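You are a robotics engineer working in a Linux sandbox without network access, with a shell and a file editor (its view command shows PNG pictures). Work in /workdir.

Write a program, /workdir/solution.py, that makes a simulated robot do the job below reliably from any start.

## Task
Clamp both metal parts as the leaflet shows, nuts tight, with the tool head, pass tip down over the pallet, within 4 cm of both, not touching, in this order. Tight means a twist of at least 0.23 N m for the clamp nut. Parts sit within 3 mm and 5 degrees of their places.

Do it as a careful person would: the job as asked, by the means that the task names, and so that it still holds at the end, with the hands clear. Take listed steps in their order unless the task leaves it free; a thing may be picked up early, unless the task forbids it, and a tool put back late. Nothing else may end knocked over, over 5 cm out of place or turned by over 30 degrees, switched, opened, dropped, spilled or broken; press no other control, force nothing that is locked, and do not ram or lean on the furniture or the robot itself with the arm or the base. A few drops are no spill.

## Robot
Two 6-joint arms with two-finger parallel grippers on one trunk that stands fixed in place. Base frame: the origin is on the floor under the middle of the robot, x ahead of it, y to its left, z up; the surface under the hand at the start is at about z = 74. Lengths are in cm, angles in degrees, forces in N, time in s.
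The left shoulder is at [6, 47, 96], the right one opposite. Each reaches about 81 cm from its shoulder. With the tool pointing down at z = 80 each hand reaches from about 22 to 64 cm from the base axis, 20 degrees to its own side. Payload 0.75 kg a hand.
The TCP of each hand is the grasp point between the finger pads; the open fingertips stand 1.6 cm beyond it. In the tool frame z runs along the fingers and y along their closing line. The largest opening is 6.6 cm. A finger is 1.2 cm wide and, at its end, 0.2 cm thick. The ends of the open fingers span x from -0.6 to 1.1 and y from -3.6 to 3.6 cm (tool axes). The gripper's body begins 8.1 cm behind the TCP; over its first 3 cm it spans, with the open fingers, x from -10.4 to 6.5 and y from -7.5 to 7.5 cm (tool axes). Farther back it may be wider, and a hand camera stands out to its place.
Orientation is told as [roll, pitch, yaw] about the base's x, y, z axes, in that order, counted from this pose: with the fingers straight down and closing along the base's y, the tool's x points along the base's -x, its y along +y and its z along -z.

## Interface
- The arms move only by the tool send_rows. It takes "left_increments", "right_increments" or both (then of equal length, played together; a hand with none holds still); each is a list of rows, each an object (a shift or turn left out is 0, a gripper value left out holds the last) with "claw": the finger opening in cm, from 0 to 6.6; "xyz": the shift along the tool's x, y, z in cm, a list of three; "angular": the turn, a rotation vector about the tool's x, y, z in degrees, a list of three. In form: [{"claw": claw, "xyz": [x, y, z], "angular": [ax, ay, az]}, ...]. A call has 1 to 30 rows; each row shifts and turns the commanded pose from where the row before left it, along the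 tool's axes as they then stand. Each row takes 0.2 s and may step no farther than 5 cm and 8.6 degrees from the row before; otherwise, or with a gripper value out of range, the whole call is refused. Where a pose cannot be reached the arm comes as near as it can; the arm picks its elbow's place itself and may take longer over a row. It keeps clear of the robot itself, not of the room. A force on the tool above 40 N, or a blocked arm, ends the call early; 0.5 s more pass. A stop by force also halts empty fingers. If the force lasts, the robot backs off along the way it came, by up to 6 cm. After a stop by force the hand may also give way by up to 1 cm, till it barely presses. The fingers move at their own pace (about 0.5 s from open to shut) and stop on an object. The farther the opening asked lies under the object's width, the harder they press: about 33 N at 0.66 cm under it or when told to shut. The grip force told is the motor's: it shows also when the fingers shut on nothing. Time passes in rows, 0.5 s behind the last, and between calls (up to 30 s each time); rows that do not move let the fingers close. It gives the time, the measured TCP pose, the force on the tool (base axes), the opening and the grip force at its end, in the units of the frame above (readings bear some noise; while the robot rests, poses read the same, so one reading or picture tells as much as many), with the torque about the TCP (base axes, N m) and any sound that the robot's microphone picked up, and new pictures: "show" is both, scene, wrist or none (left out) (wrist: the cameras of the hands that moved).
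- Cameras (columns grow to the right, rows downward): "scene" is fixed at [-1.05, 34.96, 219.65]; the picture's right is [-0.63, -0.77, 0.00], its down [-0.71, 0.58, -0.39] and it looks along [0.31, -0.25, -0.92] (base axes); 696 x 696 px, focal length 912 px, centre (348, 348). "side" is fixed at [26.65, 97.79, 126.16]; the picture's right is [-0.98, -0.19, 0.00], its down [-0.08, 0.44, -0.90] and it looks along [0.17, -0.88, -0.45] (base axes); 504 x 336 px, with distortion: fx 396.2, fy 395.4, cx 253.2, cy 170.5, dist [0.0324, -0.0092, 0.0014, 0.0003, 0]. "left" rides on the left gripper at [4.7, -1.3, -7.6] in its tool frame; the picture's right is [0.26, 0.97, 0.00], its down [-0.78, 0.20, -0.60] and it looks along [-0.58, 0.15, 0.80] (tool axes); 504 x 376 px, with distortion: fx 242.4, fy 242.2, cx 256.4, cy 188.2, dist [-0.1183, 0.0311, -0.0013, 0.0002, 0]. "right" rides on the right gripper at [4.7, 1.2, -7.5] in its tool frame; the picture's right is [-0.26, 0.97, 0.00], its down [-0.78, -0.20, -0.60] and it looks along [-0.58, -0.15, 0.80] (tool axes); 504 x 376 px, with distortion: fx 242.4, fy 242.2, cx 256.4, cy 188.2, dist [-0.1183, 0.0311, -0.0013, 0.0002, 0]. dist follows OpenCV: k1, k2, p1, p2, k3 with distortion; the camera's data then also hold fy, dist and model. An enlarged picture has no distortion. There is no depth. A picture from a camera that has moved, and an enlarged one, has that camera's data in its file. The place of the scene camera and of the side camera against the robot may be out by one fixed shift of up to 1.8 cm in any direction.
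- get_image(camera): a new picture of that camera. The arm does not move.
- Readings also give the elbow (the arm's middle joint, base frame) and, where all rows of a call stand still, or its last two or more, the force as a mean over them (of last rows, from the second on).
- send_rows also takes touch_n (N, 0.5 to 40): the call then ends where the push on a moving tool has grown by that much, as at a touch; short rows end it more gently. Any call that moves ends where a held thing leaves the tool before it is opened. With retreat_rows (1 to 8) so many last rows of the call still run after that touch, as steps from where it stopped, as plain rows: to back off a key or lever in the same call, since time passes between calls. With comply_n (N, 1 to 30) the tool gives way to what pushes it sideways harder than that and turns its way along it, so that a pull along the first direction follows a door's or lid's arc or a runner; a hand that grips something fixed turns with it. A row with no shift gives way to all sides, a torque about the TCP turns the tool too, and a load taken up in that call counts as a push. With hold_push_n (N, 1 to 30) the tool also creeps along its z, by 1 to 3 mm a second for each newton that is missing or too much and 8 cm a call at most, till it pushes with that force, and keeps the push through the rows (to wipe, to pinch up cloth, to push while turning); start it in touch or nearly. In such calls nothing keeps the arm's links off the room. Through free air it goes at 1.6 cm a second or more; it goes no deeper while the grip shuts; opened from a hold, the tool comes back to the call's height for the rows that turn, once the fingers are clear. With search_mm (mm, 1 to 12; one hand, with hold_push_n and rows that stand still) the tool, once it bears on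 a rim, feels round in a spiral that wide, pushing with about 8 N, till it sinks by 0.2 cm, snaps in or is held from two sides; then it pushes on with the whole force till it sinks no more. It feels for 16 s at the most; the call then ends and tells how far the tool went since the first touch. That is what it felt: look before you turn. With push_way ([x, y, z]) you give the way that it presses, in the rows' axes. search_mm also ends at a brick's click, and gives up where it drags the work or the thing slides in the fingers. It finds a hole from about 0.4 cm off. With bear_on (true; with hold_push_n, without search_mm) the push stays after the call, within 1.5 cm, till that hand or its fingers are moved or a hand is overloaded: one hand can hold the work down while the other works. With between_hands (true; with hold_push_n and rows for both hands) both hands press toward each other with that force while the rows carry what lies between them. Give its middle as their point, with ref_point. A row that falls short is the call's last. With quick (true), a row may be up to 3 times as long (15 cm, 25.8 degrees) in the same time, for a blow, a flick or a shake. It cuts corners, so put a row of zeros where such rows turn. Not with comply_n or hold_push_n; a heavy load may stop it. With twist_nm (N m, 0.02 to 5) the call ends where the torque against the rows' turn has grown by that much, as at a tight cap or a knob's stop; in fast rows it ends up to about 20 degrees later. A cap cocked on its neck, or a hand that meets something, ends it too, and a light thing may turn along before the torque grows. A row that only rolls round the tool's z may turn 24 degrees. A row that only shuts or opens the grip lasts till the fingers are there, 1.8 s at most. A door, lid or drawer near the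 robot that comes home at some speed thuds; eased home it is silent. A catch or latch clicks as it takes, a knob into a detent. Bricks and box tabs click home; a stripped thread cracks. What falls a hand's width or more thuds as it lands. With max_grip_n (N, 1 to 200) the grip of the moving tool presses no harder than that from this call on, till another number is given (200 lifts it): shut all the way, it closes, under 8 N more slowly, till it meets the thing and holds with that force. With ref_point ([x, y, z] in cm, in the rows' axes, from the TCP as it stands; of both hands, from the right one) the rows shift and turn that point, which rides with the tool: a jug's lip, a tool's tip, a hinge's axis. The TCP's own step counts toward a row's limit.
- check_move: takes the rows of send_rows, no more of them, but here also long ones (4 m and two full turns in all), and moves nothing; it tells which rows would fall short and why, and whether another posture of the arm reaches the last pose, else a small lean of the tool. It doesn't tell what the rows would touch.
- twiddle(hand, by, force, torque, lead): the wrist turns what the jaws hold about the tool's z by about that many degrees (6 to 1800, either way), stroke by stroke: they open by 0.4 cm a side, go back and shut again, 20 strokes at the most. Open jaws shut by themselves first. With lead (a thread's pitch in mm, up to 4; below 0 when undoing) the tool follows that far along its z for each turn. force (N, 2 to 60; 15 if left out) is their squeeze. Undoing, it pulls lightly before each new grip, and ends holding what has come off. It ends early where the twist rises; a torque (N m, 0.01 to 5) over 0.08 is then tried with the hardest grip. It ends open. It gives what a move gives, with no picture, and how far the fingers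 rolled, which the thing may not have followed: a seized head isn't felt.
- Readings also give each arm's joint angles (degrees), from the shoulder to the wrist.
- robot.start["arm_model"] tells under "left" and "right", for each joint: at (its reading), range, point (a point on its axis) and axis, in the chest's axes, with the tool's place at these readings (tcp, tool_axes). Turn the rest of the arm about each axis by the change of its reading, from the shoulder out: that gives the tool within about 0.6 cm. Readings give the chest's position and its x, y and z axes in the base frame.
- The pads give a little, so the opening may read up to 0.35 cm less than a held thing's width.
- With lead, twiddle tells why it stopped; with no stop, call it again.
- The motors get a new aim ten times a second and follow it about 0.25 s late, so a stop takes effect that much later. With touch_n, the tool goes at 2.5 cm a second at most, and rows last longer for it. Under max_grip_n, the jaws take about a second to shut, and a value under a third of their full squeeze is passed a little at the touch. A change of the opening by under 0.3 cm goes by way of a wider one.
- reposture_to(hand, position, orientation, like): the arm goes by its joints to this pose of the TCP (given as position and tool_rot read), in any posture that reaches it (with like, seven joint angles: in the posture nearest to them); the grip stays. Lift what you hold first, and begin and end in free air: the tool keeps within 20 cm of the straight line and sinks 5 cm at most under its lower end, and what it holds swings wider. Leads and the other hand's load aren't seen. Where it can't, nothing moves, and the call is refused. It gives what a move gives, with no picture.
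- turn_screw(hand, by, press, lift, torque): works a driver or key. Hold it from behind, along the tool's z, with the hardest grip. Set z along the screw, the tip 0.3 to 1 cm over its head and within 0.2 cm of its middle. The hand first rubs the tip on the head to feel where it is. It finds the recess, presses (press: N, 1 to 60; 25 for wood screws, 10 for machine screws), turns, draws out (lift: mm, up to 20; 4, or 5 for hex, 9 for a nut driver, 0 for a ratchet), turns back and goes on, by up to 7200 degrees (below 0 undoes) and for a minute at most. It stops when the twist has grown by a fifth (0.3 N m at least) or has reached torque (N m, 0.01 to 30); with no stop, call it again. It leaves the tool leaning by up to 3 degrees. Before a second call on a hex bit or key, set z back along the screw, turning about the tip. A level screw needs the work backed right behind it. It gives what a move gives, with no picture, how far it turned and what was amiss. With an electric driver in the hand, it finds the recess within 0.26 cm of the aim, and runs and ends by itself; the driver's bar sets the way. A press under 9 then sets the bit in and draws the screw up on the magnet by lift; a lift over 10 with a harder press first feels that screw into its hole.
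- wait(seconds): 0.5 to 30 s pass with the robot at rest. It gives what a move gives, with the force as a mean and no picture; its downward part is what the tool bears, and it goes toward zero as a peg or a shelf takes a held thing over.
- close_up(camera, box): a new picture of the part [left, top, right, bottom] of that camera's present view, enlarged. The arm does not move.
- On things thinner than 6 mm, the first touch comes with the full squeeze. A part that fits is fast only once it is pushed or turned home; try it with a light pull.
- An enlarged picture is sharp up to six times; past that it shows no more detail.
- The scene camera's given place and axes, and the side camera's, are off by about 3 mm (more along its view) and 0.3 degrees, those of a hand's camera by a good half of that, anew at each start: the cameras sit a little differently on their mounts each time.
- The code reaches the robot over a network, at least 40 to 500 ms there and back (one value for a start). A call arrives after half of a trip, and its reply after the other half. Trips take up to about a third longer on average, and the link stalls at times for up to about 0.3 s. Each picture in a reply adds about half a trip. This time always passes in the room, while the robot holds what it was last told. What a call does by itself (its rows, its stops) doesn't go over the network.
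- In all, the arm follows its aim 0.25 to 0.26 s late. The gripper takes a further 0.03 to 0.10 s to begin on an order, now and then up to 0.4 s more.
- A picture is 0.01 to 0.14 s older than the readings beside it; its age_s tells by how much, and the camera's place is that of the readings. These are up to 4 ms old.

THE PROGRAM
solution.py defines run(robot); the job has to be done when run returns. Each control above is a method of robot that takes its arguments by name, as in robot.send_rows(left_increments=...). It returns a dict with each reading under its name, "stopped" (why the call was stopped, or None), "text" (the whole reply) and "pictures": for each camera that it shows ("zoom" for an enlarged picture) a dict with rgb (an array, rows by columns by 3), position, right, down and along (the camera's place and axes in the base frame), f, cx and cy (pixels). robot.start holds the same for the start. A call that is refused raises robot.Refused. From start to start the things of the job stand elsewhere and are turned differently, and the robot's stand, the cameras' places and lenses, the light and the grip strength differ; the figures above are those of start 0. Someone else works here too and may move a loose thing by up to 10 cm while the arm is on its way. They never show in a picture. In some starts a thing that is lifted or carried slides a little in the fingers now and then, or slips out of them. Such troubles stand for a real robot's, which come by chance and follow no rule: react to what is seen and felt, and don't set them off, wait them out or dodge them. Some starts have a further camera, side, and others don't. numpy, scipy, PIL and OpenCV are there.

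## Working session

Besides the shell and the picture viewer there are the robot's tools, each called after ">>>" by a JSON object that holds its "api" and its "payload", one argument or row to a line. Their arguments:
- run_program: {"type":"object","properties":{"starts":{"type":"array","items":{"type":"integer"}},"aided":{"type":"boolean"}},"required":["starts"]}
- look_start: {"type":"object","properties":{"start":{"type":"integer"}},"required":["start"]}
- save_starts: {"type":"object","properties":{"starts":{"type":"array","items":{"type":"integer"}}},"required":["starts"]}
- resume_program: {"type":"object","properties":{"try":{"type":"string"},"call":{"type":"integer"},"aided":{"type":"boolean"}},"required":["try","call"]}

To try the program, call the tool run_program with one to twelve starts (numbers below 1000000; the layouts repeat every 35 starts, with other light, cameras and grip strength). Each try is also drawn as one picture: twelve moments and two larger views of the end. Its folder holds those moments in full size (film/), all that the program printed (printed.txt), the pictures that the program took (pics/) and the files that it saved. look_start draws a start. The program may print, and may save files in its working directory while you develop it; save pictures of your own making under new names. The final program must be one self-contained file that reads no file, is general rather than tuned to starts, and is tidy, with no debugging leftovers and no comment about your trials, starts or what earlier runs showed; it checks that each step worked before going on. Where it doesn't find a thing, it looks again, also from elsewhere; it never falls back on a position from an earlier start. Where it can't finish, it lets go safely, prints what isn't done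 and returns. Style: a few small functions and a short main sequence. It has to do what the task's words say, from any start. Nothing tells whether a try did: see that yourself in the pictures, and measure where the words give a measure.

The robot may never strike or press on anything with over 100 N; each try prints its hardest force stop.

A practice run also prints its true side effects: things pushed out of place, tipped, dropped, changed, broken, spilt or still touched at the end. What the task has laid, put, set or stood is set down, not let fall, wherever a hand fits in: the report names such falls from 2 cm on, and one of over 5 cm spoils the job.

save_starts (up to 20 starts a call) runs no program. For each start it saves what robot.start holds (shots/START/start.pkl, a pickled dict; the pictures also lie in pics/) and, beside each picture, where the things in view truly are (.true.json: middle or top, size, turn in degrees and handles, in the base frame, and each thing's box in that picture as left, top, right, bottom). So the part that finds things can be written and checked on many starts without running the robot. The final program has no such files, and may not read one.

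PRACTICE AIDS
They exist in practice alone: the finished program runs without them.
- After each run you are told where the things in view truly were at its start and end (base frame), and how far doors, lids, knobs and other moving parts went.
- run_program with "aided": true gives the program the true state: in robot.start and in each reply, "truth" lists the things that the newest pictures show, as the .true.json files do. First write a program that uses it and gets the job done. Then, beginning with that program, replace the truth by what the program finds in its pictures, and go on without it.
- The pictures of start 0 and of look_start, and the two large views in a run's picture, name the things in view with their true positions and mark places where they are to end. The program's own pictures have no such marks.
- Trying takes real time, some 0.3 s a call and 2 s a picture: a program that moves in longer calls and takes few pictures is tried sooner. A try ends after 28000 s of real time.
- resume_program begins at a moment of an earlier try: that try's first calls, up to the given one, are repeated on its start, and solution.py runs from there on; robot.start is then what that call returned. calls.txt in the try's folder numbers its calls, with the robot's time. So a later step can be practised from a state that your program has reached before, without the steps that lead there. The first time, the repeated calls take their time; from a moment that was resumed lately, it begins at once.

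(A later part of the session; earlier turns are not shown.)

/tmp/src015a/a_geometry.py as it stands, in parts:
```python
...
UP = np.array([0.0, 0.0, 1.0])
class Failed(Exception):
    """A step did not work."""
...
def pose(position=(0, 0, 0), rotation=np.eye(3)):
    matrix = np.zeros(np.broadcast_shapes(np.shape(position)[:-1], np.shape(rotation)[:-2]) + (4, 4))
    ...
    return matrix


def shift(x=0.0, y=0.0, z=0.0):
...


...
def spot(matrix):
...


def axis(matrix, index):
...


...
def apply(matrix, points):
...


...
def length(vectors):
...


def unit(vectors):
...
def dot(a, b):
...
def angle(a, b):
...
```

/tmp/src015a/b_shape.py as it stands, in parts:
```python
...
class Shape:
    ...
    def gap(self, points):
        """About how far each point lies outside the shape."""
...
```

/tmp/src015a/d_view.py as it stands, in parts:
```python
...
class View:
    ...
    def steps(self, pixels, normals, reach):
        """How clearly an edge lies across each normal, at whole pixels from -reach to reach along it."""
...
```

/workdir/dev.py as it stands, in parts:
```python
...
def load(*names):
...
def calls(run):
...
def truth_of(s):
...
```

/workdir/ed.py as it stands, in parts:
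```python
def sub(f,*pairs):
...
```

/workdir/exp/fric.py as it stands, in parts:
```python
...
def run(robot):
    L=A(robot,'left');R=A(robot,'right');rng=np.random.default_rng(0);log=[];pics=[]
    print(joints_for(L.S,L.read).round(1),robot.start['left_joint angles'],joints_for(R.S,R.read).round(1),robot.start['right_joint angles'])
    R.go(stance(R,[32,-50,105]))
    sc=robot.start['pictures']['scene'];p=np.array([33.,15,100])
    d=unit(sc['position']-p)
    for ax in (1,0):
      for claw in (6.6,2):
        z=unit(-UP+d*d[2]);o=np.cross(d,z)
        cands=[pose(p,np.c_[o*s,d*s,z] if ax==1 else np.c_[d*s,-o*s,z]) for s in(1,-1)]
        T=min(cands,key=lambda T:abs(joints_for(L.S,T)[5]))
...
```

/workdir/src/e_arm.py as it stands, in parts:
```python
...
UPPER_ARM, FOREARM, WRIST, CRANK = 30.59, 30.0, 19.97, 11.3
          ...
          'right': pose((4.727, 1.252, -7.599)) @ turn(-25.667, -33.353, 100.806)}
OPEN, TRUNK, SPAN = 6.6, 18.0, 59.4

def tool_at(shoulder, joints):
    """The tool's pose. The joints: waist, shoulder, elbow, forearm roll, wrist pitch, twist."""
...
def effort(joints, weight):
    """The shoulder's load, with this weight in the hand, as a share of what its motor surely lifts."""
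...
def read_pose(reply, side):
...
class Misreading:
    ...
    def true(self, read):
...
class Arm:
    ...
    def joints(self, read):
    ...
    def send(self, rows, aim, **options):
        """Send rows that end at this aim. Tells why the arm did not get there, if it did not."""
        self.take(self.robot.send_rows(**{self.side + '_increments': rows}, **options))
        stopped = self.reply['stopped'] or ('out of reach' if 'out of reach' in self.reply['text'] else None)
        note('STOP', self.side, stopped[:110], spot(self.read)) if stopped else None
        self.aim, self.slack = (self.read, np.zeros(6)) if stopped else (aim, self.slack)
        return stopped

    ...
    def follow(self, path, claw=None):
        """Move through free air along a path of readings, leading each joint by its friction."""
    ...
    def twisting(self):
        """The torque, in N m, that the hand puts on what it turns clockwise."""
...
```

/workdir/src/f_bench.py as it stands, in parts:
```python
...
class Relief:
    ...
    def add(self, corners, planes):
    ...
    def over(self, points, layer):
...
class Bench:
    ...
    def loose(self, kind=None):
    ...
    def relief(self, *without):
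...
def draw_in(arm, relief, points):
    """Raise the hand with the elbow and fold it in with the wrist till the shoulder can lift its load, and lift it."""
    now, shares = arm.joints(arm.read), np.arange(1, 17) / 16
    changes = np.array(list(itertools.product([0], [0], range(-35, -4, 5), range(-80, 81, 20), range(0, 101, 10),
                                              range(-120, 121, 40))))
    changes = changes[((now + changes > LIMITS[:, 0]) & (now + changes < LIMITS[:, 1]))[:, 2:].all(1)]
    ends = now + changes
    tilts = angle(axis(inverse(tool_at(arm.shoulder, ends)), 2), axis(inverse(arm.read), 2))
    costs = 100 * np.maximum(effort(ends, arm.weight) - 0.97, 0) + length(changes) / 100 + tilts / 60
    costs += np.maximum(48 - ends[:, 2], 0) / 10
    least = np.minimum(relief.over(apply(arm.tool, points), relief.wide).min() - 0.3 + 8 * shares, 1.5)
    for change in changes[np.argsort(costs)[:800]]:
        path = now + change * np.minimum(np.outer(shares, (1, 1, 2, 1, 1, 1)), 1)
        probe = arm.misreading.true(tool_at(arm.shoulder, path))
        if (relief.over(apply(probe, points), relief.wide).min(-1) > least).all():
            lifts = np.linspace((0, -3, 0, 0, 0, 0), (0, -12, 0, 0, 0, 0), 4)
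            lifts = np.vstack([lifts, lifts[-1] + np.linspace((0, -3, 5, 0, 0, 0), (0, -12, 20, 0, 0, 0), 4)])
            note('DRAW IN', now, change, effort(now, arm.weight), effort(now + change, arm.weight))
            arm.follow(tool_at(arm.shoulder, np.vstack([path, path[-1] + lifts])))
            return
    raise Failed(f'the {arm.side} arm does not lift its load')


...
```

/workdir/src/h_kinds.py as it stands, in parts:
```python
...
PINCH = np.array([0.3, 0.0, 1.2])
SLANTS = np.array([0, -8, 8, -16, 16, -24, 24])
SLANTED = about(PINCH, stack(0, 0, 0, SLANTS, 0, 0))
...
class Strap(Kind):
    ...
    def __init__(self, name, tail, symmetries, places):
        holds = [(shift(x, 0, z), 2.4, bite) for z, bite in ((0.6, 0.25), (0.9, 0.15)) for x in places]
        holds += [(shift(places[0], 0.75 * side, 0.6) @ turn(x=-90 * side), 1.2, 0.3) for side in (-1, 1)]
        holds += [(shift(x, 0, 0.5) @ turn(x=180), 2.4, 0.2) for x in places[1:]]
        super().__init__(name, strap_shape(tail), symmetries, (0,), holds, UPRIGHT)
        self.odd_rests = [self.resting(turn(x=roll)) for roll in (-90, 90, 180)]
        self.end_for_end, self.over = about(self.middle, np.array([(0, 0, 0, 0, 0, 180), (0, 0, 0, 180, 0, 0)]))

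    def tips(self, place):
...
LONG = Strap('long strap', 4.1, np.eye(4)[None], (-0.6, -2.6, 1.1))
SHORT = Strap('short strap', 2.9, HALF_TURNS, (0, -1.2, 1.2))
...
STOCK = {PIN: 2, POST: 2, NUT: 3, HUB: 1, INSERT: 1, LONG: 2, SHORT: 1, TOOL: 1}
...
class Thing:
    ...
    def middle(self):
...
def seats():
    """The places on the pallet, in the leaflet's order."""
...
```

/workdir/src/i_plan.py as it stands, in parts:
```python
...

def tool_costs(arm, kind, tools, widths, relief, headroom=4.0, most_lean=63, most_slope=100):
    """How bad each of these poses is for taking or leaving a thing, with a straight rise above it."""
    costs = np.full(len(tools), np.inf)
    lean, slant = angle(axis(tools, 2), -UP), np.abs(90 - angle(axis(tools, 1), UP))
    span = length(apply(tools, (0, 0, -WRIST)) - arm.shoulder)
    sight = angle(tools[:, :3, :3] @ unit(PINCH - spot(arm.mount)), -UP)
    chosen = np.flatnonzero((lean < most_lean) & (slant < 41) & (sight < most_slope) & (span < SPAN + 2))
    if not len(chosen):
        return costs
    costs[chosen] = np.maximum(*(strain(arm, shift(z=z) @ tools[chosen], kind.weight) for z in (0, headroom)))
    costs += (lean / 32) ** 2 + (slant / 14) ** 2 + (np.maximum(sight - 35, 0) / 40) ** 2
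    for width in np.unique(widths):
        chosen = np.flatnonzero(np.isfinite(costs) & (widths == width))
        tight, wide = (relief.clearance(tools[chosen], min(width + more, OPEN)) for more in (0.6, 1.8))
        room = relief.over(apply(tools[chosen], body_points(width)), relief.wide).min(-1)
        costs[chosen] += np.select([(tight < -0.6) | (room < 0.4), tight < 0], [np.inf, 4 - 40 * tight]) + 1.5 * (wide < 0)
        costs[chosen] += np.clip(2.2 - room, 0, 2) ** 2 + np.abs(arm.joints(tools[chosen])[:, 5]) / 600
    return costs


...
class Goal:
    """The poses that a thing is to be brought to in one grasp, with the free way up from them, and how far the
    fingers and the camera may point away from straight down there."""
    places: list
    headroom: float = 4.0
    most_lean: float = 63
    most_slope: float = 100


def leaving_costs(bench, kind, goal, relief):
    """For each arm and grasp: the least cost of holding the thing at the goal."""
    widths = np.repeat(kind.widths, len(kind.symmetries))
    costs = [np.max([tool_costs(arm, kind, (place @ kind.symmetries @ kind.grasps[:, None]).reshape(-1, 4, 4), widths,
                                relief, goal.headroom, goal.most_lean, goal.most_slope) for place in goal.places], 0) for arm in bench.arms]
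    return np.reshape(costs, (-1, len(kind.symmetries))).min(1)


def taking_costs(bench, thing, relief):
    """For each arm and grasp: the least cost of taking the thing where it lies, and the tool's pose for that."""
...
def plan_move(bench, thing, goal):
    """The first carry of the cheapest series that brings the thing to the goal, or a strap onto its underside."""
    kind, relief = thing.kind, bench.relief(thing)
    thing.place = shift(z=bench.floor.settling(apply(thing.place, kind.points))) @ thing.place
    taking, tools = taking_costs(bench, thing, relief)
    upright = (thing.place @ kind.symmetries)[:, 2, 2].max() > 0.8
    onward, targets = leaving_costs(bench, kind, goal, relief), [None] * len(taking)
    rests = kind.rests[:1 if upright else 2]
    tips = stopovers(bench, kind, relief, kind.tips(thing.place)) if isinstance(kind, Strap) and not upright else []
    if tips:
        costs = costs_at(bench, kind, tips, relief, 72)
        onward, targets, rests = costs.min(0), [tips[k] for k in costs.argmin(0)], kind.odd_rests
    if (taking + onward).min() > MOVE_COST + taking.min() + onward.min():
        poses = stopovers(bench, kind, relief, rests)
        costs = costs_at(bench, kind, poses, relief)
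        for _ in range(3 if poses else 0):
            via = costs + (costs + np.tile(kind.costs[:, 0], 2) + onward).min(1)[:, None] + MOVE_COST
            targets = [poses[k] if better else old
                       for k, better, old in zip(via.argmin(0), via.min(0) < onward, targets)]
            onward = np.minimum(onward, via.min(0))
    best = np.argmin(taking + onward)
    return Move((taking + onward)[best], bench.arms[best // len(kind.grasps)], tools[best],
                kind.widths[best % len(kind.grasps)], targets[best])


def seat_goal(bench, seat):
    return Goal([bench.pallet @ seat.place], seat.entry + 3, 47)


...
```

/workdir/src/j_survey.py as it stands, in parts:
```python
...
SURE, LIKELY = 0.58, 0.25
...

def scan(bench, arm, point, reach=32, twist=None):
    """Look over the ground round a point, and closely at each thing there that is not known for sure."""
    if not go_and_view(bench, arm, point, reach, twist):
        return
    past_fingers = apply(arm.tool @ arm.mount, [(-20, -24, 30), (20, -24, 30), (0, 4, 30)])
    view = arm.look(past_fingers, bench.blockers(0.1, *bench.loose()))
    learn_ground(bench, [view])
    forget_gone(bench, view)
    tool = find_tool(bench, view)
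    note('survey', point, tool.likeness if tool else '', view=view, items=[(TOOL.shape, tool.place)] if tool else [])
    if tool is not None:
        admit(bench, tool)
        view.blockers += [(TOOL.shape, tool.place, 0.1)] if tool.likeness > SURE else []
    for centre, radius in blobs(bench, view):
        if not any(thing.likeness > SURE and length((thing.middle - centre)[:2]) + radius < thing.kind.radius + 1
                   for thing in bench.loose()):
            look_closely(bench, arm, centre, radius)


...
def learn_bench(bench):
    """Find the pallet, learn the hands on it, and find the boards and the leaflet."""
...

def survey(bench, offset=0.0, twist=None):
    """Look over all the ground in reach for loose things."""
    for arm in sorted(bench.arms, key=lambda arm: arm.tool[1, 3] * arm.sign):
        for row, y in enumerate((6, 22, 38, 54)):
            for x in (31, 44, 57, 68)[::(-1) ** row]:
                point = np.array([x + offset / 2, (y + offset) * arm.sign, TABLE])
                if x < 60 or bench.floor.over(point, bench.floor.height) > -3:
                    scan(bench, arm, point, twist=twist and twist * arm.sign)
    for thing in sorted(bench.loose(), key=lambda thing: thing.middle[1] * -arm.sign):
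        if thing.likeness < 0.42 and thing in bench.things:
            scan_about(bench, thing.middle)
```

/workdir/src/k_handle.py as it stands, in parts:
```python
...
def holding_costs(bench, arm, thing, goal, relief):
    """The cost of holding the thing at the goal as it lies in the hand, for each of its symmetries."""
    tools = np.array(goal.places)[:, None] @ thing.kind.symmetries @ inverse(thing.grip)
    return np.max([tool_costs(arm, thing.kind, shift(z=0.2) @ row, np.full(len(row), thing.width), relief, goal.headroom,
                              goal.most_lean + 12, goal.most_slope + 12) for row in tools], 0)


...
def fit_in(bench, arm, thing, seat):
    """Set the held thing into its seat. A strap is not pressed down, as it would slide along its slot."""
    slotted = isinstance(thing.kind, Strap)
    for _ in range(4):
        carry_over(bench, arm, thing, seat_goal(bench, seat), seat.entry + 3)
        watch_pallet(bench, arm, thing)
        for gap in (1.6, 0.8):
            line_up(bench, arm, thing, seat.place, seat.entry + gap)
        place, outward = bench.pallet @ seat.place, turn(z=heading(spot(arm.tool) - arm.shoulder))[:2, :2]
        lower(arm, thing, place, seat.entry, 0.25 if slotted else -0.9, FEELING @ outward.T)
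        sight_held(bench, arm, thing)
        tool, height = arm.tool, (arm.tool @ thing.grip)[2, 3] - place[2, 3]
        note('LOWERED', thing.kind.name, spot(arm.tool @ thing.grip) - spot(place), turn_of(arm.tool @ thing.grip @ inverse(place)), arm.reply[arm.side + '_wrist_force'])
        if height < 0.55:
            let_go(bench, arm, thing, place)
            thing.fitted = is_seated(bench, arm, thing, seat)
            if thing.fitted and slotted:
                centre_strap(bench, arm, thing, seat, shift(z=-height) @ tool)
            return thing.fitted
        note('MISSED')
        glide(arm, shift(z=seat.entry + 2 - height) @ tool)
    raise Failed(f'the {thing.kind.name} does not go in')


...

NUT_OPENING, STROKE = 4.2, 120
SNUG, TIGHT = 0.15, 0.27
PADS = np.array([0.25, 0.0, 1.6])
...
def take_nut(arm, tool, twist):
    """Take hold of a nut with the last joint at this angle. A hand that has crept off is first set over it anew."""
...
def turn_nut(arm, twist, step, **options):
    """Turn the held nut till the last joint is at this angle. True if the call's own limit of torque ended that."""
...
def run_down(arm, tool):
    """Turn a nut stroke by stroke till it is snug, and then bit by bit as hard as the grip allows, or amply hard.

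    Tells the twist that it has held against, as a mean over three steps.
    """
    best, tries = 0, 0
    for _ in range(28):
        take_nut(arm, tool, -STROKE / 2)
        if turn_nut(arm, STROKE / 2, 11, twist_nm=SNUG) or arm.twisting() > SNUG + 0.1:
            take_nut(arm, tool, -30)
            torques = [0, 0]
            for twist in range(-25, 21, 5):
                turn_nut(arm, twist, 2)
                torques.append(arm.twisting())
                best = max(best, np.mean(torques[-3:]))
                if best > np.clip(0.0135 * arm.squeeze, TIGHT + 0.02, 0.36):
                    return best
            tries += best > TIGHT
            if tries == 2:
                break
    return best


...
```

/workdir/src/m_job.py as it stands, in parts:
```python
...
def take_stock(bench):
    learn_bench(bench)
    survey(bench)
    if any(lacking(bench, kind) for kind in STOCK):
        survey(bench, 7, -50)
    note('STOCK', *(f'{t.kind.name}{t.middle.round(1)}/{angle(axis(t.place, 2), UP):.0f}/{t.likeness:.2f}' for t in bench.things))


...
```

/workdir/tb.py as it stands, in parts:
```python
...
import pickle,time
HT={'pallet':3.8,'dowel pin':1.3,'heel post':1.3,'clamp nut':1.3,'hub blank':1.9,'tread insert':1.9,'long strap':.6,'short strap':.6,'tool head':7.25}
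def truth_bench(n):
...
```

```bash
cd /workdir; cat > /tmp/x.py <<'EOF'
from dev import *; load()
import json
ims=[]
for n in (6,20,22,26,27,28):
    im=cv2.imread(f'shots/{n}/pics/000_scene.png');t=json.load(open(f'shots/{n}/pics/000_scene.true.json'))['things']
    o=[o for o in t if o['name']=='tool head'][0];l,tp,r,b=o['box'];cx,cy=int((l+r)/2),int((tp+b)/2)
    im=cv2.copyMakeBorder(im,100,100,100,100,0)[cy+100-70:cy+100+70,cx+100-80:cx+100+80]
    im=cv2.resize(im,None,fx=2.8,fy=2.8,interpolation=cv2.INTER_CUBIC);cv2.putText(im,str(n),(5,20),0,.7,(0,255,255),2);ims.append(im)
cv2.imwrite('/tmp/m.png',np.vstack([np.hstack(ims[:3]),np.hstack(ims[3:])]))
EOF
python3 - < /tmp/x.py; grep "tool head" runs/016_start2[02]/log.txt | grep "PLAN\|STOCK" | cut -c1-150 | head -12
```

```text
runs/016_start20/log.txt:[133 169s] STOCK clamp nut[29.1  7.4 75.3]/0/0.70 dowel pin[27.1 -1.7 75.3]/0/0.81 long strap[ 56.6 -11.1  74.7]/2/0.74 clamp
runs/016_start20/log.txt:[965 1406s] PLAN tool head [ 49.62 -23.31  76.94] 0.94 47.97 right 48.69 [ 33.65 -16.32  76.30]
runs/016_start20/log.txt:[1015 1520s] PLAN tool head [ 30.86 -16.04  76.07] 0.81 8.58 right 8.91 [ 30.00 -11.80  76.30]
runs/016_start20/log.txt:[1038 1553s] PLAN tool head [30.18 -3.91 76.35] 0.81 5.17 left 31.65 None
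runs/016_start20/log.txt:[1095 1628s] PLAN tool head [29.76 -4.37 76.36] 0.81 inf left 88.30 None
runs/016_start20/log.txt:[1099 1639s] PLAN tool head [30.10 -4.10 76.27] 1.02 inf left 90.28 None
runs/016_start20/log.txt:[1103 1643s] PLAN tool head [ 28.94 -14.83  76.10] 0.09 inf left 102.01 None
runs/016_start20/log.txt:[1105 1648s] PLAN tool head [30.09 -3.95 76.24] 1.11 inf left 91.13 None
runs/016_start20/log.txt:[1109 1652s] PLAN tool head [ 28.87 -14.79  76.05] 0.10 inf left 101.17 None
runs/016_start20/log.txt:[1111 1657s] PLAN tool head [30.10 -3.94 76.24] 1.10 inf left 91.15 None
runs/016_start20/log.txt:[1115 1661s] PLAN tool head [ 30.23 -15.00  76.18] 0.11 inf left 103.47 None
runs/016_start20/log.txt:[1117 1666s] PLAN tool head [30.10 -3.91 76.24] 1.08 inf left 91.24 None
```

View /tmp/m.png

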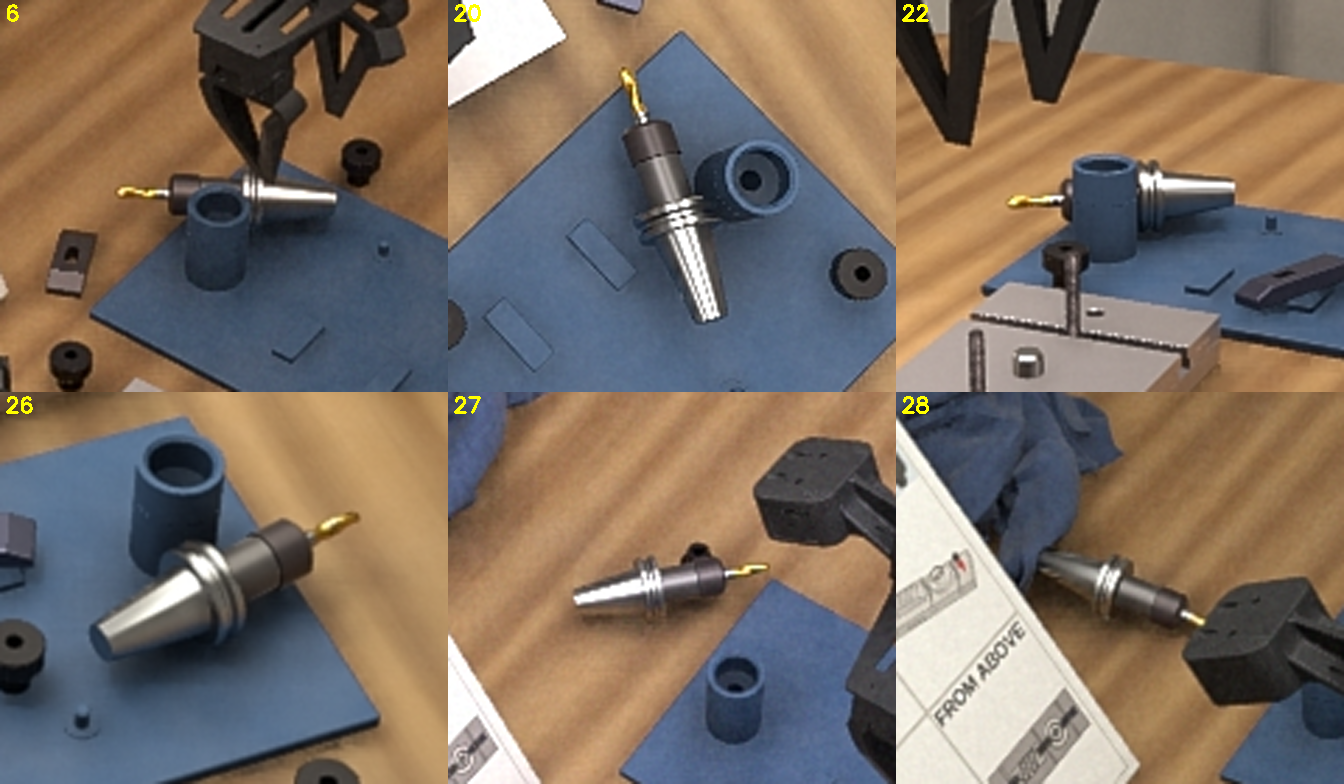

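```bash
cd /workdir; grep -n "tread insert\|UNSEEN\|TROUB\|FAIL\|STOP" runs/016_start24/log.txt | grep -v "blob\|STOCK" | cut -c1-160 | head -24; cat > /tmp/x.py <<'EOF'
from dev import *; load()
note=lambda *a,**k:None
exec(open('tb.py').read())
for n in (24,26,19,17):
  b=truth_bench(n)
  for si in (2,3,7):
    seat=seats()[si];goal=seat_goal(b,seat);k=seat.kind;rel=b.relief()
    tools=(goal.places[0]@k.symmetries@k.grasps[:,None]).reshape(-1,4,4);w=np.repeat(k.widths,len(k.symmetries));rows=[]
    for arm in b.arms:
        c=tool_costs(arm,k,tools,w,rel,goal.headroom,goal.most_lean,goal.most_slope)
        sight=angle(tools[:,:3,:3]@unit(PINCH-spot(arm.mount)),-UP)
        for lo,hi in((0,50),(50,200)):
            m=np.flatnonzero((sight>=lo)&(sight<hi));i=m[c[m].argmin()]
            if np.isfinite(c[i]): rows.append(f'{arm.side[0]} c{c[i]:.1f} s{sight[i]:.0f} l{angle(axis(tools[i],2),-UP):.0f} e{effort(arm.joints(tools[i]),k.weight):.2f} el{arm.joints(tools[i])[2]:.0f}|')
    print(n,k.name[:5],*rows)
EOF
python3 - < /tmp/x.py; python3 mont.py /tmp/m.png 2 1 shots/26/pics/000_scene.png shots/28/pics/000_scene.png
```

```text
165:[226 343s] PLAN tread insert [42.32 39.79 76.45] 0.71 11.47 left 4.31 [31.50  5.00 74.00]
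166:[229 352s] thing tread insert 0.68 245 [-0.20 -0.03 -0.07] [-0.34  0.15  0.40] #116
167:[231 354s] thing tread insert 0.69 242 [-0.04  0.03 -0.02] [-0.12 -0.48 -0.08] #117
170:[237 362s] held tread insert 0.66 0.66 217 [-0.01  0.02 -0.04] [ 0.12 -0.34  0.15]  #118
171:[239 367s] held tread insert 0.71 0.71 217 [-0.01  0.00 -0.00] [ 0.21  0.03 -0.01]  #119
172:[241 369s] held tread insert 0.70 0.70 217 [ 0.00 -0.00 -0.01] [ 0.17  0.07 -0.02]  #120
180:[250 380s] thing tread insert 0.71 242 [ 0.00  0.03 -0.20] [ 0.24  0.19 -0.00] #121
181:[250 380s] PLAN tread insert [31.57  4.87 75.90] 0.71 8.20 right 30.24 None
182:[253 393s] thing tread insert 0.69 205 [-0.21  0.07 -0.11] [0.11 0.15 0.05] #122
183:[255 395s] thing tread insert 0.64 215 [-0.10 -0.10  0.05] [-0.41  0.23 -0.06] #123
186:[262 404s] held tread insert 0.66 0.66 219 [-0.06 -0.02  0.11] [-0.14 -0.48 -0.31]  #124
187:[265 415s] held tread insert 0.69 0.69 209 [ 0.01  0.02 -0.01] [ 0.01 -0.06 -0.17]  #125
189:[266 415s] UNSEEN wide
191:[268 418s] UNSEEN wide
193:[270 421s] UNSEEN wide
194:[271 427s] TROUBLE the pallet is not to be seen
195:[271 427s] TROUBLE aside the right arm does not lift its load
196:[271 427s] TROUBLE aside the right arm does not lift its load
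197:[271 427s] TROUBLE aside the right arm does not lift its load
198:[271 427s] FAILED the right arm does not lift its load
24 tread l c11.9 s19 l45 e1.09 el46| l c13.5 s72 l45 e1.10 el46| r c4.5 s13 l37 e1.05 el67| r c5.2 s64 l38 e1.06 el65|
24 hub b r c0.0 s28 l0 e0.91 el63| r c1.3 s57 l30 e0.81 el92|
24 short r c0.3 s35 l7 e0.87 el57| r c1.3 s57 l30 e0.83 el76|
26 tread r c11.8 s20 l45 e1.10 el47| r c13.7 s72 l45 e1.10 el46|
26 hub b l c1.2 s8 l30 e0.97 el60| l c1.3 s57 l30 e0.97 el63|
26 short l c2.9 s19 l45 e0.93 el48| l c11.5 s72 l45 e0.95 el38|
19 tread l c17.6 s19 l45 e1.13 el43| l c14.2 s72 l45 e1.12 el46| r c3.1 s13 l38 e1.02 el70| r c3.8 s64 l38 e1.02 el69|
19 hub b r c0.0 s28 l0 e0.89 el67| r c1.3 s57 l30 e0.80 el95|
19 short r c0.2 s35 l8 e0.84 el64| r c1.3 s57 l30 e0.81 el76|
17 tread l c0.7 s9 l22 e0.98 el74| l c1.6 s57 l30 e0.98 el76| r c16.4 s72 l45 e1.12 el44|
17 hub b l c3.4 s19 l45 e1.01 el60| l c4.3 s72 l45 e1.01 el59| r c0.3 s42 l15 e0.94 el64| r c1.3 s57 l30 e0.89 el80|
17 short l c1.1 s8 l30 e0.89 el60| l c1.4 s57 l30 e0.89 el58| r c1.1 s8 l30 e0.89 el58| r c1.4 s57 l30 e0.89 el57|
```

View /tmp/m.png

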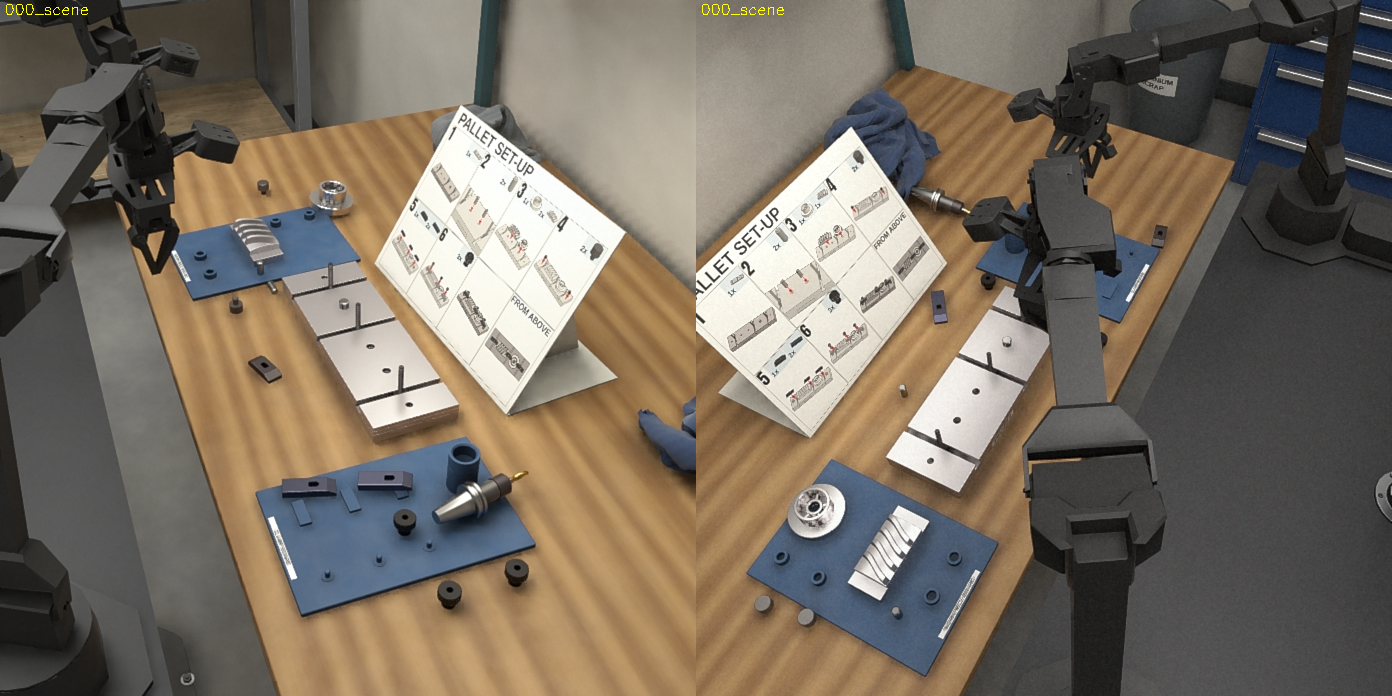

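```bash
cd /workdir; cat > /tmp/x.py <<'EOF'
from dev import *; load()
note=lambda *a,**k:None
exec(open('tb.py').read())
for n in (28,25,14,9,10,13,15,16,17):
  b=truth_bench(n)
  for seat in seats()[:6]:
      t=b.loose(seat.kind)[0];t.place=b.pallet@seat.place;t.fitted=True
  for t in b.loose(LONG)+b.loose(SHORT):
    rel=b.relief(t);c,tools=taking_costs(b,t,rel)
    if c.min()<5: continue
    k=c.argmin();T=tools[k];tips=apply(T,[(.3,-1.9,1.6),(.3,1.9,1.6)])[:,2]-t.place[2,3]
    S=min((a.shoulder for a in b.arms),key=lambda s:length(s-t.middle));P=t.place;y=axis(P,1)*np.sign(dot(axis(P,1),S-t.middle));row=[]
    for L in (2,3,4,5,6):
        t.place=pose(L*y)@P;row.append(f'{taking_costs(b,t,rel)[0].min():.1f}/{rel.over(apply(t.place,t.kind.points),rel.wide).min():.1f}')
    t.place=P
    print(n,t.kind.name,t.middle.round(1),'r',length((t.middle-S)[:2]).round(1),'psi',angle(y,(S-t.middle)*(1,1,0)).round(),'cost',c.min().round(1),'lean',angle(axis(T,2),-UP).round(),'slant',(90-angle(axis(T,1),UP)).round(),'tips',tips.round(2),*row)
EOF
python3 - < /tmp/x.py; grep -B1 -A5 "PLAN short" runs/016_start25/log.txt | cut -c1-150 | head -32
```

```text
28 long strap [59.5 -6.1 74.6] r 67.3 psi 0.0 cost 18.6 lean 24.0 slant 24.0 tips [0.01 1.56] 13.3/0.0 9.7/0.0 7.2/0.0 6.8/0.0 4.0/-2.6
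25 short strap [ 55.3 -13.1  74.6] r 59.8 psi 11.0 cost 17.9 lean 17.0 slant 8.0 tips [0.5  1.01] inf/-3.0 inf/-6.7 inf/-7.5 inf/-9.0 inf/-9.0
14 short strap [ 43.  -14.9  75.4] r 49.0 psi 65.0 cost 9.1 lean 22.0 slant -15.0 tips [1.28 0.26] 1.4/0.8 0.9/-1.9 0.0/-2.2 0.0/-2.2 0.0/-2.2
9 long strap [ 59.  -34.2  75.4] r 54.5 psi 26.0 cost 9.5 lean 34.0 slant 14.0 tips [0.33 1.24] 5.6/-5.8 5.2/-5.8 2.4/-5.8 3.3/-5.8 2.8/-5.8
10 long strap [58.  -7.8 74.6] r 65.1 psi 85.0 cost 7.9 lean 31.0 slant 7.0 tips [0.54 1.  ] 7.7/-4.6 8.8/-4.5 8.5/-4.4 6.5/-4.4 4.9/-4.4
13 short strap [ 62.4 -16.9  74.6] r 63.9 psi 23.0 cost 6.8 lean 22.0 slant -15.0 tips [1.28 0.26] 3.5/0.0 3.8/0.0 2.8/0.0 13.7/-3.0 inf/-3.0
15 short strap [ 56.9 -24.7  75.4] r 55.6 psi 70.0 cost 5.8 lean 8.0 slant -8.0 tips [0.62 0.09] 15.4/-5.8 25.2/-5.8 inf/-5.8 27.7/-5.8 21.1/-5.8
16 short strap [ 60.5 -13.7  74.6] r 63.9 psi 23.0 cost 5.8 lean 31.0 slant -7.0 tips [1.   0.54] 3.7/-3.0 3.3/-3.0 2.0/-3.0 0.8/-3.0 0.5/-3.0
17 long strap [ 65.5 -32.   75.1] r 61.4 psi 11.0 cost 6.8 lean 22.0 slant -15.0 tips [ 0.88 -0.13] 5.1/-6.1 4.3/-6.1 3.1/-6.1 2.1/-6.1 1.8/-6.1
[495 649s] SAVED
[495 649s] PLAN short strap [ 55.13 -13.09  74.74] 0.56 4.90 right 13.21 None
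[499 666s] thing short strap 0.60 164 [ 0.32  0.23 -0.53] [ 7.40 -4.19  1.34] #214
[499 666s] rival 0.51 short strap 0.51 [ 0.19 -0.02  0.15] 0.99
[501 671s] thing short strap 0.58 177 [ 0.05 -0.00 -0.02] [-0.89 -2.23 -0.17] #215
[504 680s] settled [0.46 0.20 1.74] [ 0.17 -0.62  0.02] TOUCH
[504 680s] TROUBLE the hand does not get at the short strap
--
[508 689s] blob [ 54.62 -13.35  74.00] 2.85 short strap [ 54.95 -13.11  74.66] 0.49 #217
[508 689s] PLAN short strap [ 54.95 -13.11  74.66] 0.49 6.25 right 10.48 None
[511 703s] thing short strap 0.66 177 [-0.07 -0.05  0.08] [-1.37  0.62 -0.49] #218
[514 712s] thing short strap 0.59 142 [ 0.05 -0.02 -0.11] [-0.88 -0.58 -0.27] #219
[518 720s] settled [-0.03 -0.03 -0.30] [-0.41 -0.13 -0.47] 
[519 722s] gripped 2.43 2.40 24.60
[521 724s] held short strap 0.60 0.60 143 [-0.09 -0.00 -0.03] [-0.14 -0.79  0.09]  #220
```

```bash
cd /workdir; cat ed.py; sed -n 1,111p src/a_geometry.py | grep -A3 "^def \|^class " | grep "def \|\"\"\"" | cut -c1-130; cat > /tmp/x.py <<'EOF'
from dev import *; load()
note=lambda *a,**k:None
for k in STOCK:
    ok=np.array([[max(k.shape.gap(apply(g@s,[(x,y*(w/2-.25),1.4) for x in (0,.3,.6)])).min() for y in(-1,1))<0 for s in SLANTED] for g,w in zip(k.grasps,k.widths)])
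    fin=np.isfinite(k.costs)
    print(k.name,len(k.grasps),fin.sum(0),(fin&ok).sum(0))
EOF
python3 - < /tmp/x.py
```

```text
def sub(f,*pairs):
    f='/workdir/src/'+f+'.py' if '.' not in f else f
    s=open(f).read()
    for a,b in zip(pairs[::2],pairs[1::2]):
        assert a in s,(f,a)
        s=s.replace(a,b)
    open(f,'w').write(s)
def between(f,a,b,new):
    f='/workdir/src/'+f+'.py' if '.' not in f else f
    s=open(f).read();i=s.index(a);j=s.index(b,i+1) if b else len(s)
    open(f,'w').write(s[:i]+new+s[j:])
    """A step did not work."""
def stack(*parts):
def pose(position=(0, 0, 0), rotation=np.eye(3)):
def shift(x=0.0, y=0.0, z=0.0):
def turn(x=0.0, y=0.0, z=0.0):
    """The pose that turns by this rotation vector."""
def turn_of(matrix):
def spot(matrix):
def axis(matrix, index):
def inverse(matrix):
def apply(matrix, points):
def about(pivot, motion):
    """The motion (three shifts, three turns) taken about a pivot."""
def blend(start, end, shares):
    """Poses on the straight way from one pose to another."""
def length(vectors):
def unit(vectors):
def dot(a, b):
def angle(a, b):
def heading(vector):
def wrap(degrees):
def distance(a, b):
def turn_between(a, b):
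dowel pin 25 [25 25 25 25 25 25 25] [25 25 25 25 25 25 25]
heel post 73 [73 73 73 73 73 73 73] [73 73 73 73 73 73 73]
clamp nut 75 [75 75 75 75 75 75 75] [75 75 75 71 71 63 63]
hub blank 15 [15 15 15  2  2  0  0] [15 15 15  2  2  0  0]
tread insert 45 [45 45 45 43 43 35 35] [45 45 45 43 43 35 35]
long strap 300 [300 300 300 300 300 282 282] [300 300 300 294 294 240 240]
short strap 150 [150 150 150 150 150 145 145] [150 150 150 147 147 124 124]
tool head 48 [48 48 48 48 48 46 46] [48 38 38 30 30 20 20]
```

```bash
cd /workdir; cat > /tmp/x.py <<'EOF'
from dev import *; load()
note=lambda *a,**k:None
import glob
c=calls('runs/016_start20');print(type(c[985]),len(c))
def reply(x):
    return [e for e in x if isinstance(e,dict) and 'text' in e][0] if not isinstance(x,dict) else x
for k in range(983,991):
    r=reply(c[k])
    if 'out of reach' in r.get('text',''):
        print(k,r['text'][:420]);T=read_pose(r,'right')
        print(apply(T,[(0, 0, -WRIST), (-10, 0, -12), (6, 0, -9), (0, -7, -9), (0, 7, -9)]).round(1),r['right_joint angles'],r['right_elbow'])
EOF
python3 - < /tmp/x.py; awk '/^\[(97[0-9]|98[0-9]) /' runs/016_start20/log.txt | cut -c1-150
```

```text
<class 'tuple'> 1147
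985 time_s: 1460.1
left_position: [27.83, 52.31, 99.75]
left_tool_rot: [2.5, 0.0, 9.1]
left_wrist_force: [0.6, 0.7, -1.2]
left_wrist_torque: [0.0, 0.0, -0.03]
left_grip_width: 6.54
left_finger_force: 0.0
left_joint angles: [-11.4, -24.4, 0.0, 126.1, -2.6, 78.3, -1.8]
left_elbow: [-0.8, 45.61, 125.79]
right_position: [28.82, -7.65, 79.98]
right_tool_rot: [5.7, -62.4, -63.9]
right_wrist_force: [-5.3, -20.9, 2.2]
right_wris
[[19.3  7.3 89.2]
 [25.1 -2.8 94.4]
 [23.3  1.6 78.8]
 [18.5 -4.5 83.8]
 [30.5  2.7 84.5]] [76.3, 64.3, 0.0, 54.6, -42.5, 108.3, 141.1] [12.99, -18.19, 103.7]
989 time_s: 1473.3
left_position: [27.83, 52.31, 99.75]
left_tool_rot: [2.5, 0.0, 9.1]
left_wrist_force: [-0.2, 0.5, -0.2]
left_wrist_torque: [0.0, 0.0, -0.02]
left_grip_width: 6.54
left_finger_force: 0.1
left_joint angles: [-11.4, -24.4, 0.0, 126.1, -2.6, 78.3, -1.8]
left_elbow: [-0.8, 45.61, 125.79]
right_position: [28.81, -11.73, 80.47]
right_tool_rot: [7.6, -62.6, -64.7]
right_wrist_force: [-2.9, -8.1, 1.9]
right_wri
[[18.9  3.  89.6]
 [24.8 -7.  94.8]
 [23.2 -2.6 79.2]
 [18.4 -8.8 84.1]
 [30.3 -1.4 85. ]] [75.5, 55.4, 0.0, 72.8, -42.5, 100.5, 147.2] [13.01, -19.79, 108.09]
[974 1419s] settled [ 0.23 -0.03  0.32] [ 2.93  0.00 -0.16] TOUCH
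[975 1421s] gripped 4.74 4.60 23.10
[977 1423s] held tool head 0.53 0.31 102 [-0.15 -0.00  0.27] [0.59 2.49 0.29] LOOSE #298
[984 1458s] held tool head 0.60 0.51 102 [ 0.03 -0.00  0.05] [1.35 1.30 0.64] LOOSE #299
[985 1460s] STOP right out of reach [28.82 -7.65 79.98]
[986 1464s] TROUBLE the right hand is stopped
[988 1470s] held tool head 0.62 0.62 102 [-0.01  0.01  0.02] [0.00 0.03 0.00]  #300
[989 1473s] STOP right out of reach [ 28.81 -11.73  80.47]
```

```bash
cd /workdir; cat > /tmp/x.py <<'EOF'
from dev import *; load()
note=lambda *a,**k:None
import glob
def reply(x):
    r=[e for e in x if isinstance(e,dict) and 'text' in e]
    return r[0] if r else {}
P=[(0, 0, -WRIST), (-10, 0, -12), (6, 0, -9), (0, -7, -9), (0, 7, -9)];low=[]
for run in sorted(glob.glob('runs/01[3-6]_*')):
  try: c=calls(run)
  except Exception: continue
  for k,x in enumerate(c):
    r=reply(x)
    if 'right_position' not in r: continue
    bad='out of reach' in r['text']
    if bad: print(run,k,[l for l in r['text'].split('\n') if 'out of reach' in l][0][:260])
    for s in('left','right'):
        p=apply(read_pose(r,s),P);i=p[:,0].argmin()
        if abs(p[i,1])<25 and p[i,0]<21: low.append((p[i,0].round(1),i,p[i,1].round(),p[i,2].round(),bad,run[5:]))
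seen=set()
for l in sorted(low):
    if (l[5],l[1]) not in seen: seen.add((l[5],l[1]));print(*l)
EOF
python3 - < /tmp/x.py | head -40
```

```text
runs/016_start20 985 right hand out of reach, approached as far as the arm can: row 6 (row 6: the arm would meet the robot's body; short by 0.7 cm and 1.0 degrees)
runs/016_start20 989 right hand out of reach, approached as far as the arm can: row 12 (row 12: the arm would meet the robot's body; short by 0.5 cm and 0.0 degrees)
18.3 3 -9.0 84.0 False 016_start20
18.7 1 -10.0 104.0 False 014_start6
19.0 4 6.0 83.0 False 013_start5
19.6 3 5.0 102.0 False 014_start6
19.7 3 -4.0 85.0 False 016_start23
19.9 4 12.0 83.0 False 016_start21
20.1 0 -3.0 92.0 False 013_start5
20.3 0 -3.0 111.0 False 016_start25
20.4 3 23.0 103.0 False 014_start4
20.5 0 0.0 91.0 False 013_start17
20.5 3 -3.0 86.0 False 016_start27
20.6 2 -2.0 89.0 False 016_start29
20.7 4 -2.0 84.0 False 013_start0
20.8 1 -1.0 86.0 False 014_start19
20.8 3 -2.0 85.0 False 014_start8
20.8 3 17.0 85.0 False 016_start21
20.9 2 11.0 117.0 False 016_start26
20.9 3 -4.0 85.0 False 013_start5
20.9 4 -11.0 87.0 False 016_start27
20.9 4 9.0 86.0 False 013_start9
21.0 2 -1.0 87.0 False 014_start2
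```

```bash
cd /workdir; cp -r src /tmp/src_016; cat > /tmp/x.py <<'EOF'
from ed import *
sub('e_arm','OPEN, TRUNK, SPAN = 6.6, 18.0, 59.4','OPEN, TRUNK, SPAN = 6.6, 18.8, 59.4')
sub('h_kinds','for z, bite in ((0.6, 0.25), (0.9, 0.15)) for x in places]','for z, bite in ((0.6, 0.25), (0.8, 0.2)) for x in places]',
"""        self.odd_rests = [self.resting""","""        self.costs[:, np.abs(SLANTS) > 20] = np.inf
        self.odd_rests = [self.resting""")
sub('i_plan',
'def tool_costs(arm, kind, tools, widths, relief, headroom=4.0, most_lean=63, most_slope=100):',
'def tool_costs(arm, kind, tools, widths, relief, headroom=4.0, most_lean=63, most_slope=100, easy_slope=100):',
"""    costs += (lean / 32) ** 2 + (slant / 14) ** 2 + (np.maximum(sight - 35, 0) / 40) ** 2
""","""    costs += (lean / 32) ** 2 + (slant / 14) ** 2 + (np.maximum(sight - 35, 0) / 40) ** 2
    costs += np.clip((sight - easy_slope) / 4, 0, 3.5) ** 2
""",
'''    fingers and the camera may point away from straight down there."""''',
'''    fingers and the camera may point away from straight down there, and the camera with a good view."""''',
"""    most_slope: float = 100
""","""    most_slope: float = 100
    easy_slope: float = 100
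""",
"""    costs = [np.max([tool_costs(arm, kind, (place @ kind.symmetries @ kind.grasps[:, None]).reshape(-1, 4, 4), widths,
                                relief, goal.headroom, goal.most_lean, goal.most_slope) for place in goal.places], 0) for arm in bench.arms]
""","""    holds = (kind.symmetries @ kind.grasps[:, None]).reshape(-1, 4, 4)
    limits = goal.headroom, goal.most_lean, goal.most_slope, goal.easy_slope
    costs = [np.max([tool_costs(arm, kind, place @ holds, widths, relief, *limits) for place in goal.places], 0)
             for arm in bench.arms]
""",
"rests = kind.rests[:1 if upright else 2]","rests = kind.rests[:1] if upright else kind.rests",
"return Goal([bench.pallet @ seat.place], seat.entry + 3, 47)","return Goal([bench.pallet @ seat.place], seat.entry + 3, 47, 100, 54)")
sub('k_handle',
"""    return np.max([tool_costs(arm, thing.kind, shift(z=0.2) @ row, np.full(len(row), thing.width), relief, goal.headroom,
                              goal.most_lean + 12, goal.most_slope + 12) for row in tools], 0)
""","""    limits = goal.headroom, goal.most_lean + 12, goal.most_slope + 12, goal.easy_slope
    widths = np.full(len(thing.kind.symmetries), thing.width)
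    return np.max([tool_costs(arm, thing.kind, shift(z=0.2) @ row, widths, relief, *limits) for row in tools], 0)
""",
"        if height < 0.55:\n","        if height < (0.55 if slotted else seat.entry - 0.45):\n",
"NUT_OPENING, STROKE = 4.2, 120\n","NUT_OPENING = 4.2\n",
"""    Tells the twist that it has held against, as a mean over three steps.
    \"\"\"
    best, tries = 0, 0
    for _ in range(28):
        take_nut(arm, tool, -STROKE / 2)
        if turn_nut(arm, STROKE / 2, 11, twist_nm=SNUG) or arm.twisting() > SNUG + 0.1:
""","""    A leaning hand makes shorter strokes. Tells the twist that it has held against, as a mean over three steps.
    \"\"\"
    half = np.interp(angle(axis(tool, 2), -UP), (15, 20, 30), (60, 43, 28))
    best, tries = 0, 0
    for _ in range(int(1700 / half)):
        take_nut(arm, tool, -half)
        if turn_nut(arm, half, 11, twist_nm=SNUG) or arm.twisting() > SNUG + 0.1:
""")
sub('f_bench',
"[0], [0], range(-35, -4, 5), range(-80, 81, 20)","[0], [0], range(-35, 41, 5), range(-80, 81, 20)",
"""            arm.follow(tool_at(arm.shoulder, np.vstack([path, path[-1] + lifts])))
            return
    raise Failed(f'the {arm.side} arm does not lift its load')
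""","""            arm.follow(tool_at(arm.shoulder, np.vstack([path, path[-1] + lifts])))
            return
""","changes[np.argsort(costs)[:800]]","changes[np.argsort(costs)[:2500]]",
'"""Raise the hand with the elbow and fold it in with the wrist till the shoulder can lift its load, and lift it."""',
'"""Fold the hand in with elbow and wrist, clear of all, till the shoulder can lift its load, and lift it."""')
sub('j_survey',
'''def scan(bench, arm, point, reach=32, twist=None):
    """Look over the ground round a point, and closely at each thing there that is not known for sure."""
''','''def scan(bench, arm, point, reach=32, twist=None, hasty=False):
    """Look over the ground round a point, and closely at what lies there; in haste, not round a thing known for sure."""
''',
"""        if not any(thing.likeness > SURE and length((thing.middle - centre)[:2]) + radius < thing.kind.radius + 1
                   for thing in bench.loose()):
""","""        if not (hasty and any(length((thing.middle - centre)[:2]) + radius < thing.kind.radius + 1
                              for thing in bench.loose() if thing.likeness > SURE)):
""",
"def survey(bench, offset=0.0, twist=None):","def survey(bench, offset=0.0, twist=None, hasty=False):",
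"scan(bench, arm, point, twist=twist and twist * arm.sign)","scan(bench, arm, point, 32, twist and twist * arm.sign, hasty)")
sub('m_job',"    learn_bench(bench)\n    survey(bench)\n","    learn_bench(bench)\n    survey(bench, hasty=True)\n")
EOF
python3 - < /tmp/x.py; grep -n "survey\|blob" runs/016_start27/log.txt | awk '$0 ~ /-(1[0-9]|2[0-9])\./' | cut -c1-140 | head -30; python3 - <<'EOF'
from dev import *
for o in truth_of(27):
    if o['name'] in('clamp nut','tool head'): print(o['name'],o['centre'],o['tilt'],o['yaw'])
for o in truth_of(26): print(o['name'],o['centre'],o['yaw'],end='; ')
EOF
```

```text
28:[55 98s] blob [ 58.12 -21.08  74.00] 1.62 clamp nut [ 58.28 -21.32  75.33] 0.63 #26
29:[57 105s] survey [ 57.00 -22.00  74.00]  #27
31:[59 105s] blob [ 52.88 -27.35  74.00] 1.87 dowel pin [ 53.72 -26.84  74.81] 0.27 #29
32:[59 105s] blob [ 52.88 -27.35  74.00] 1.87 #30
33:[61 111s] survey [ 44.00 -22.00  74.00]  #31
34:[62 111s] blob [ 51.25 -28.35  74.80] 3.76 long strap [ 51.16 -28.48  75.46] 0.71 #32
35:[64 114s] survey [ 31.00 -22.00  74.00]  #33
36:[65 114s] blob [ 29.11 -18.67  74.00] 2.84 short strap [ 29.04 -18.57  74.72] 0.58 #34
114:[175 272s] survey [ 34.50 -13.00  74.00]  #112
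117:[179 276s] survey [ 47.50 -13.00  74.00]  #115
118:[181 279s] survey [ 60.50 -13.00  74.00]  #116
119:[183 282s] survey [ 71.50 -29.00  74.00]  #117
120:[185 285s] survey [ 60.50 -29.00  74.00]  #118
121:[187 287s] survey [ 47.50 -29.00  74.00] 0.46 #119
122:[189 290s] survey [ 34.50 -29.00  74.00]  #120
722:[1008 1686s] survey [ 57.00 -22.00  74.00]  #340
723:[1010 1688s] survey [ 44.00 -22.00  74.00]  #341
724:[1012 1691s] survey [ 31.00 -22.00  74.00]  #342
761:[1079 1809s] survey [ 57.00 -22.00  74.00]  #377
762:[1081 1811s] survey [ 44.00 -22.00  74.00]  #378
763:[1083 1814s] survey [ 31.00 -22.00  74.00]  #379
799:[1149 1929s] survey [ 57.00 -22.00  74.00]  #413
800:[1151 1931s] survey [ 44.00 -22.00  74.00]  #414
801:[1153 1934s] survey [ 31.00 -22.00  74.00]  #415
838:[1221 2054s] survey [ 57.00 -22.00  74.00]  #450
839:[1223 2056s] survey [ 44.00 -22.00  74.00]  #451
840:[1225 2059s] survey [ 31.00 -22.00  74.00]  #452
876:[1291 2172s] survey [ 57.00 -22.00  74.00]  #486
877:[1293 2174s] survey [ 44.00 -22.00  74.00]  #487
878:[1295 2176s] survey [ 31.00 -22.00  74.00]  #488
clamp nut [33.0, -48.9, 75.3] 0 22.0
clamp nut [63.5, -45.1, 75.3] 180 16.0
clamp nut [58.6, -21.4, 75.3] 180 54.0
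tool head [63.6, -41.9, 76.3] 90 -43.0
pallet [56.9, 0.5, 77.8] 92.0; dowel pin [48.2, 20.4, 74.6] -177.0; dowel pin [47.4, 24.8, 76.1] 162.0; tread insert [49.0, 33.5, 76.7] 95.0; hub blank [66.2, 42.7, 76.4] 124.0; heel post [41.2, 17.2, 75.3] -97.0; heel post [55.4, 51.8, 75.3] -113.0; long strap [40.1, -24.8, 75.4] -17.0; long strap [49.6, -27.4, 75.8] -26.0; short strap [41.4, 1.0, 74.6] 108.0; clamp nut [50.1, -46.3, 75.3] 162.0; clamp nut [58.8, -46.1, 75.3] 108.0; clamp nut [49.1, -35.2, 76.1] -58.0; tool head [59.8, -34.8, 77.1] -78.0; clamp board [48.5, -32.5, 77.3] -90.0; 
```

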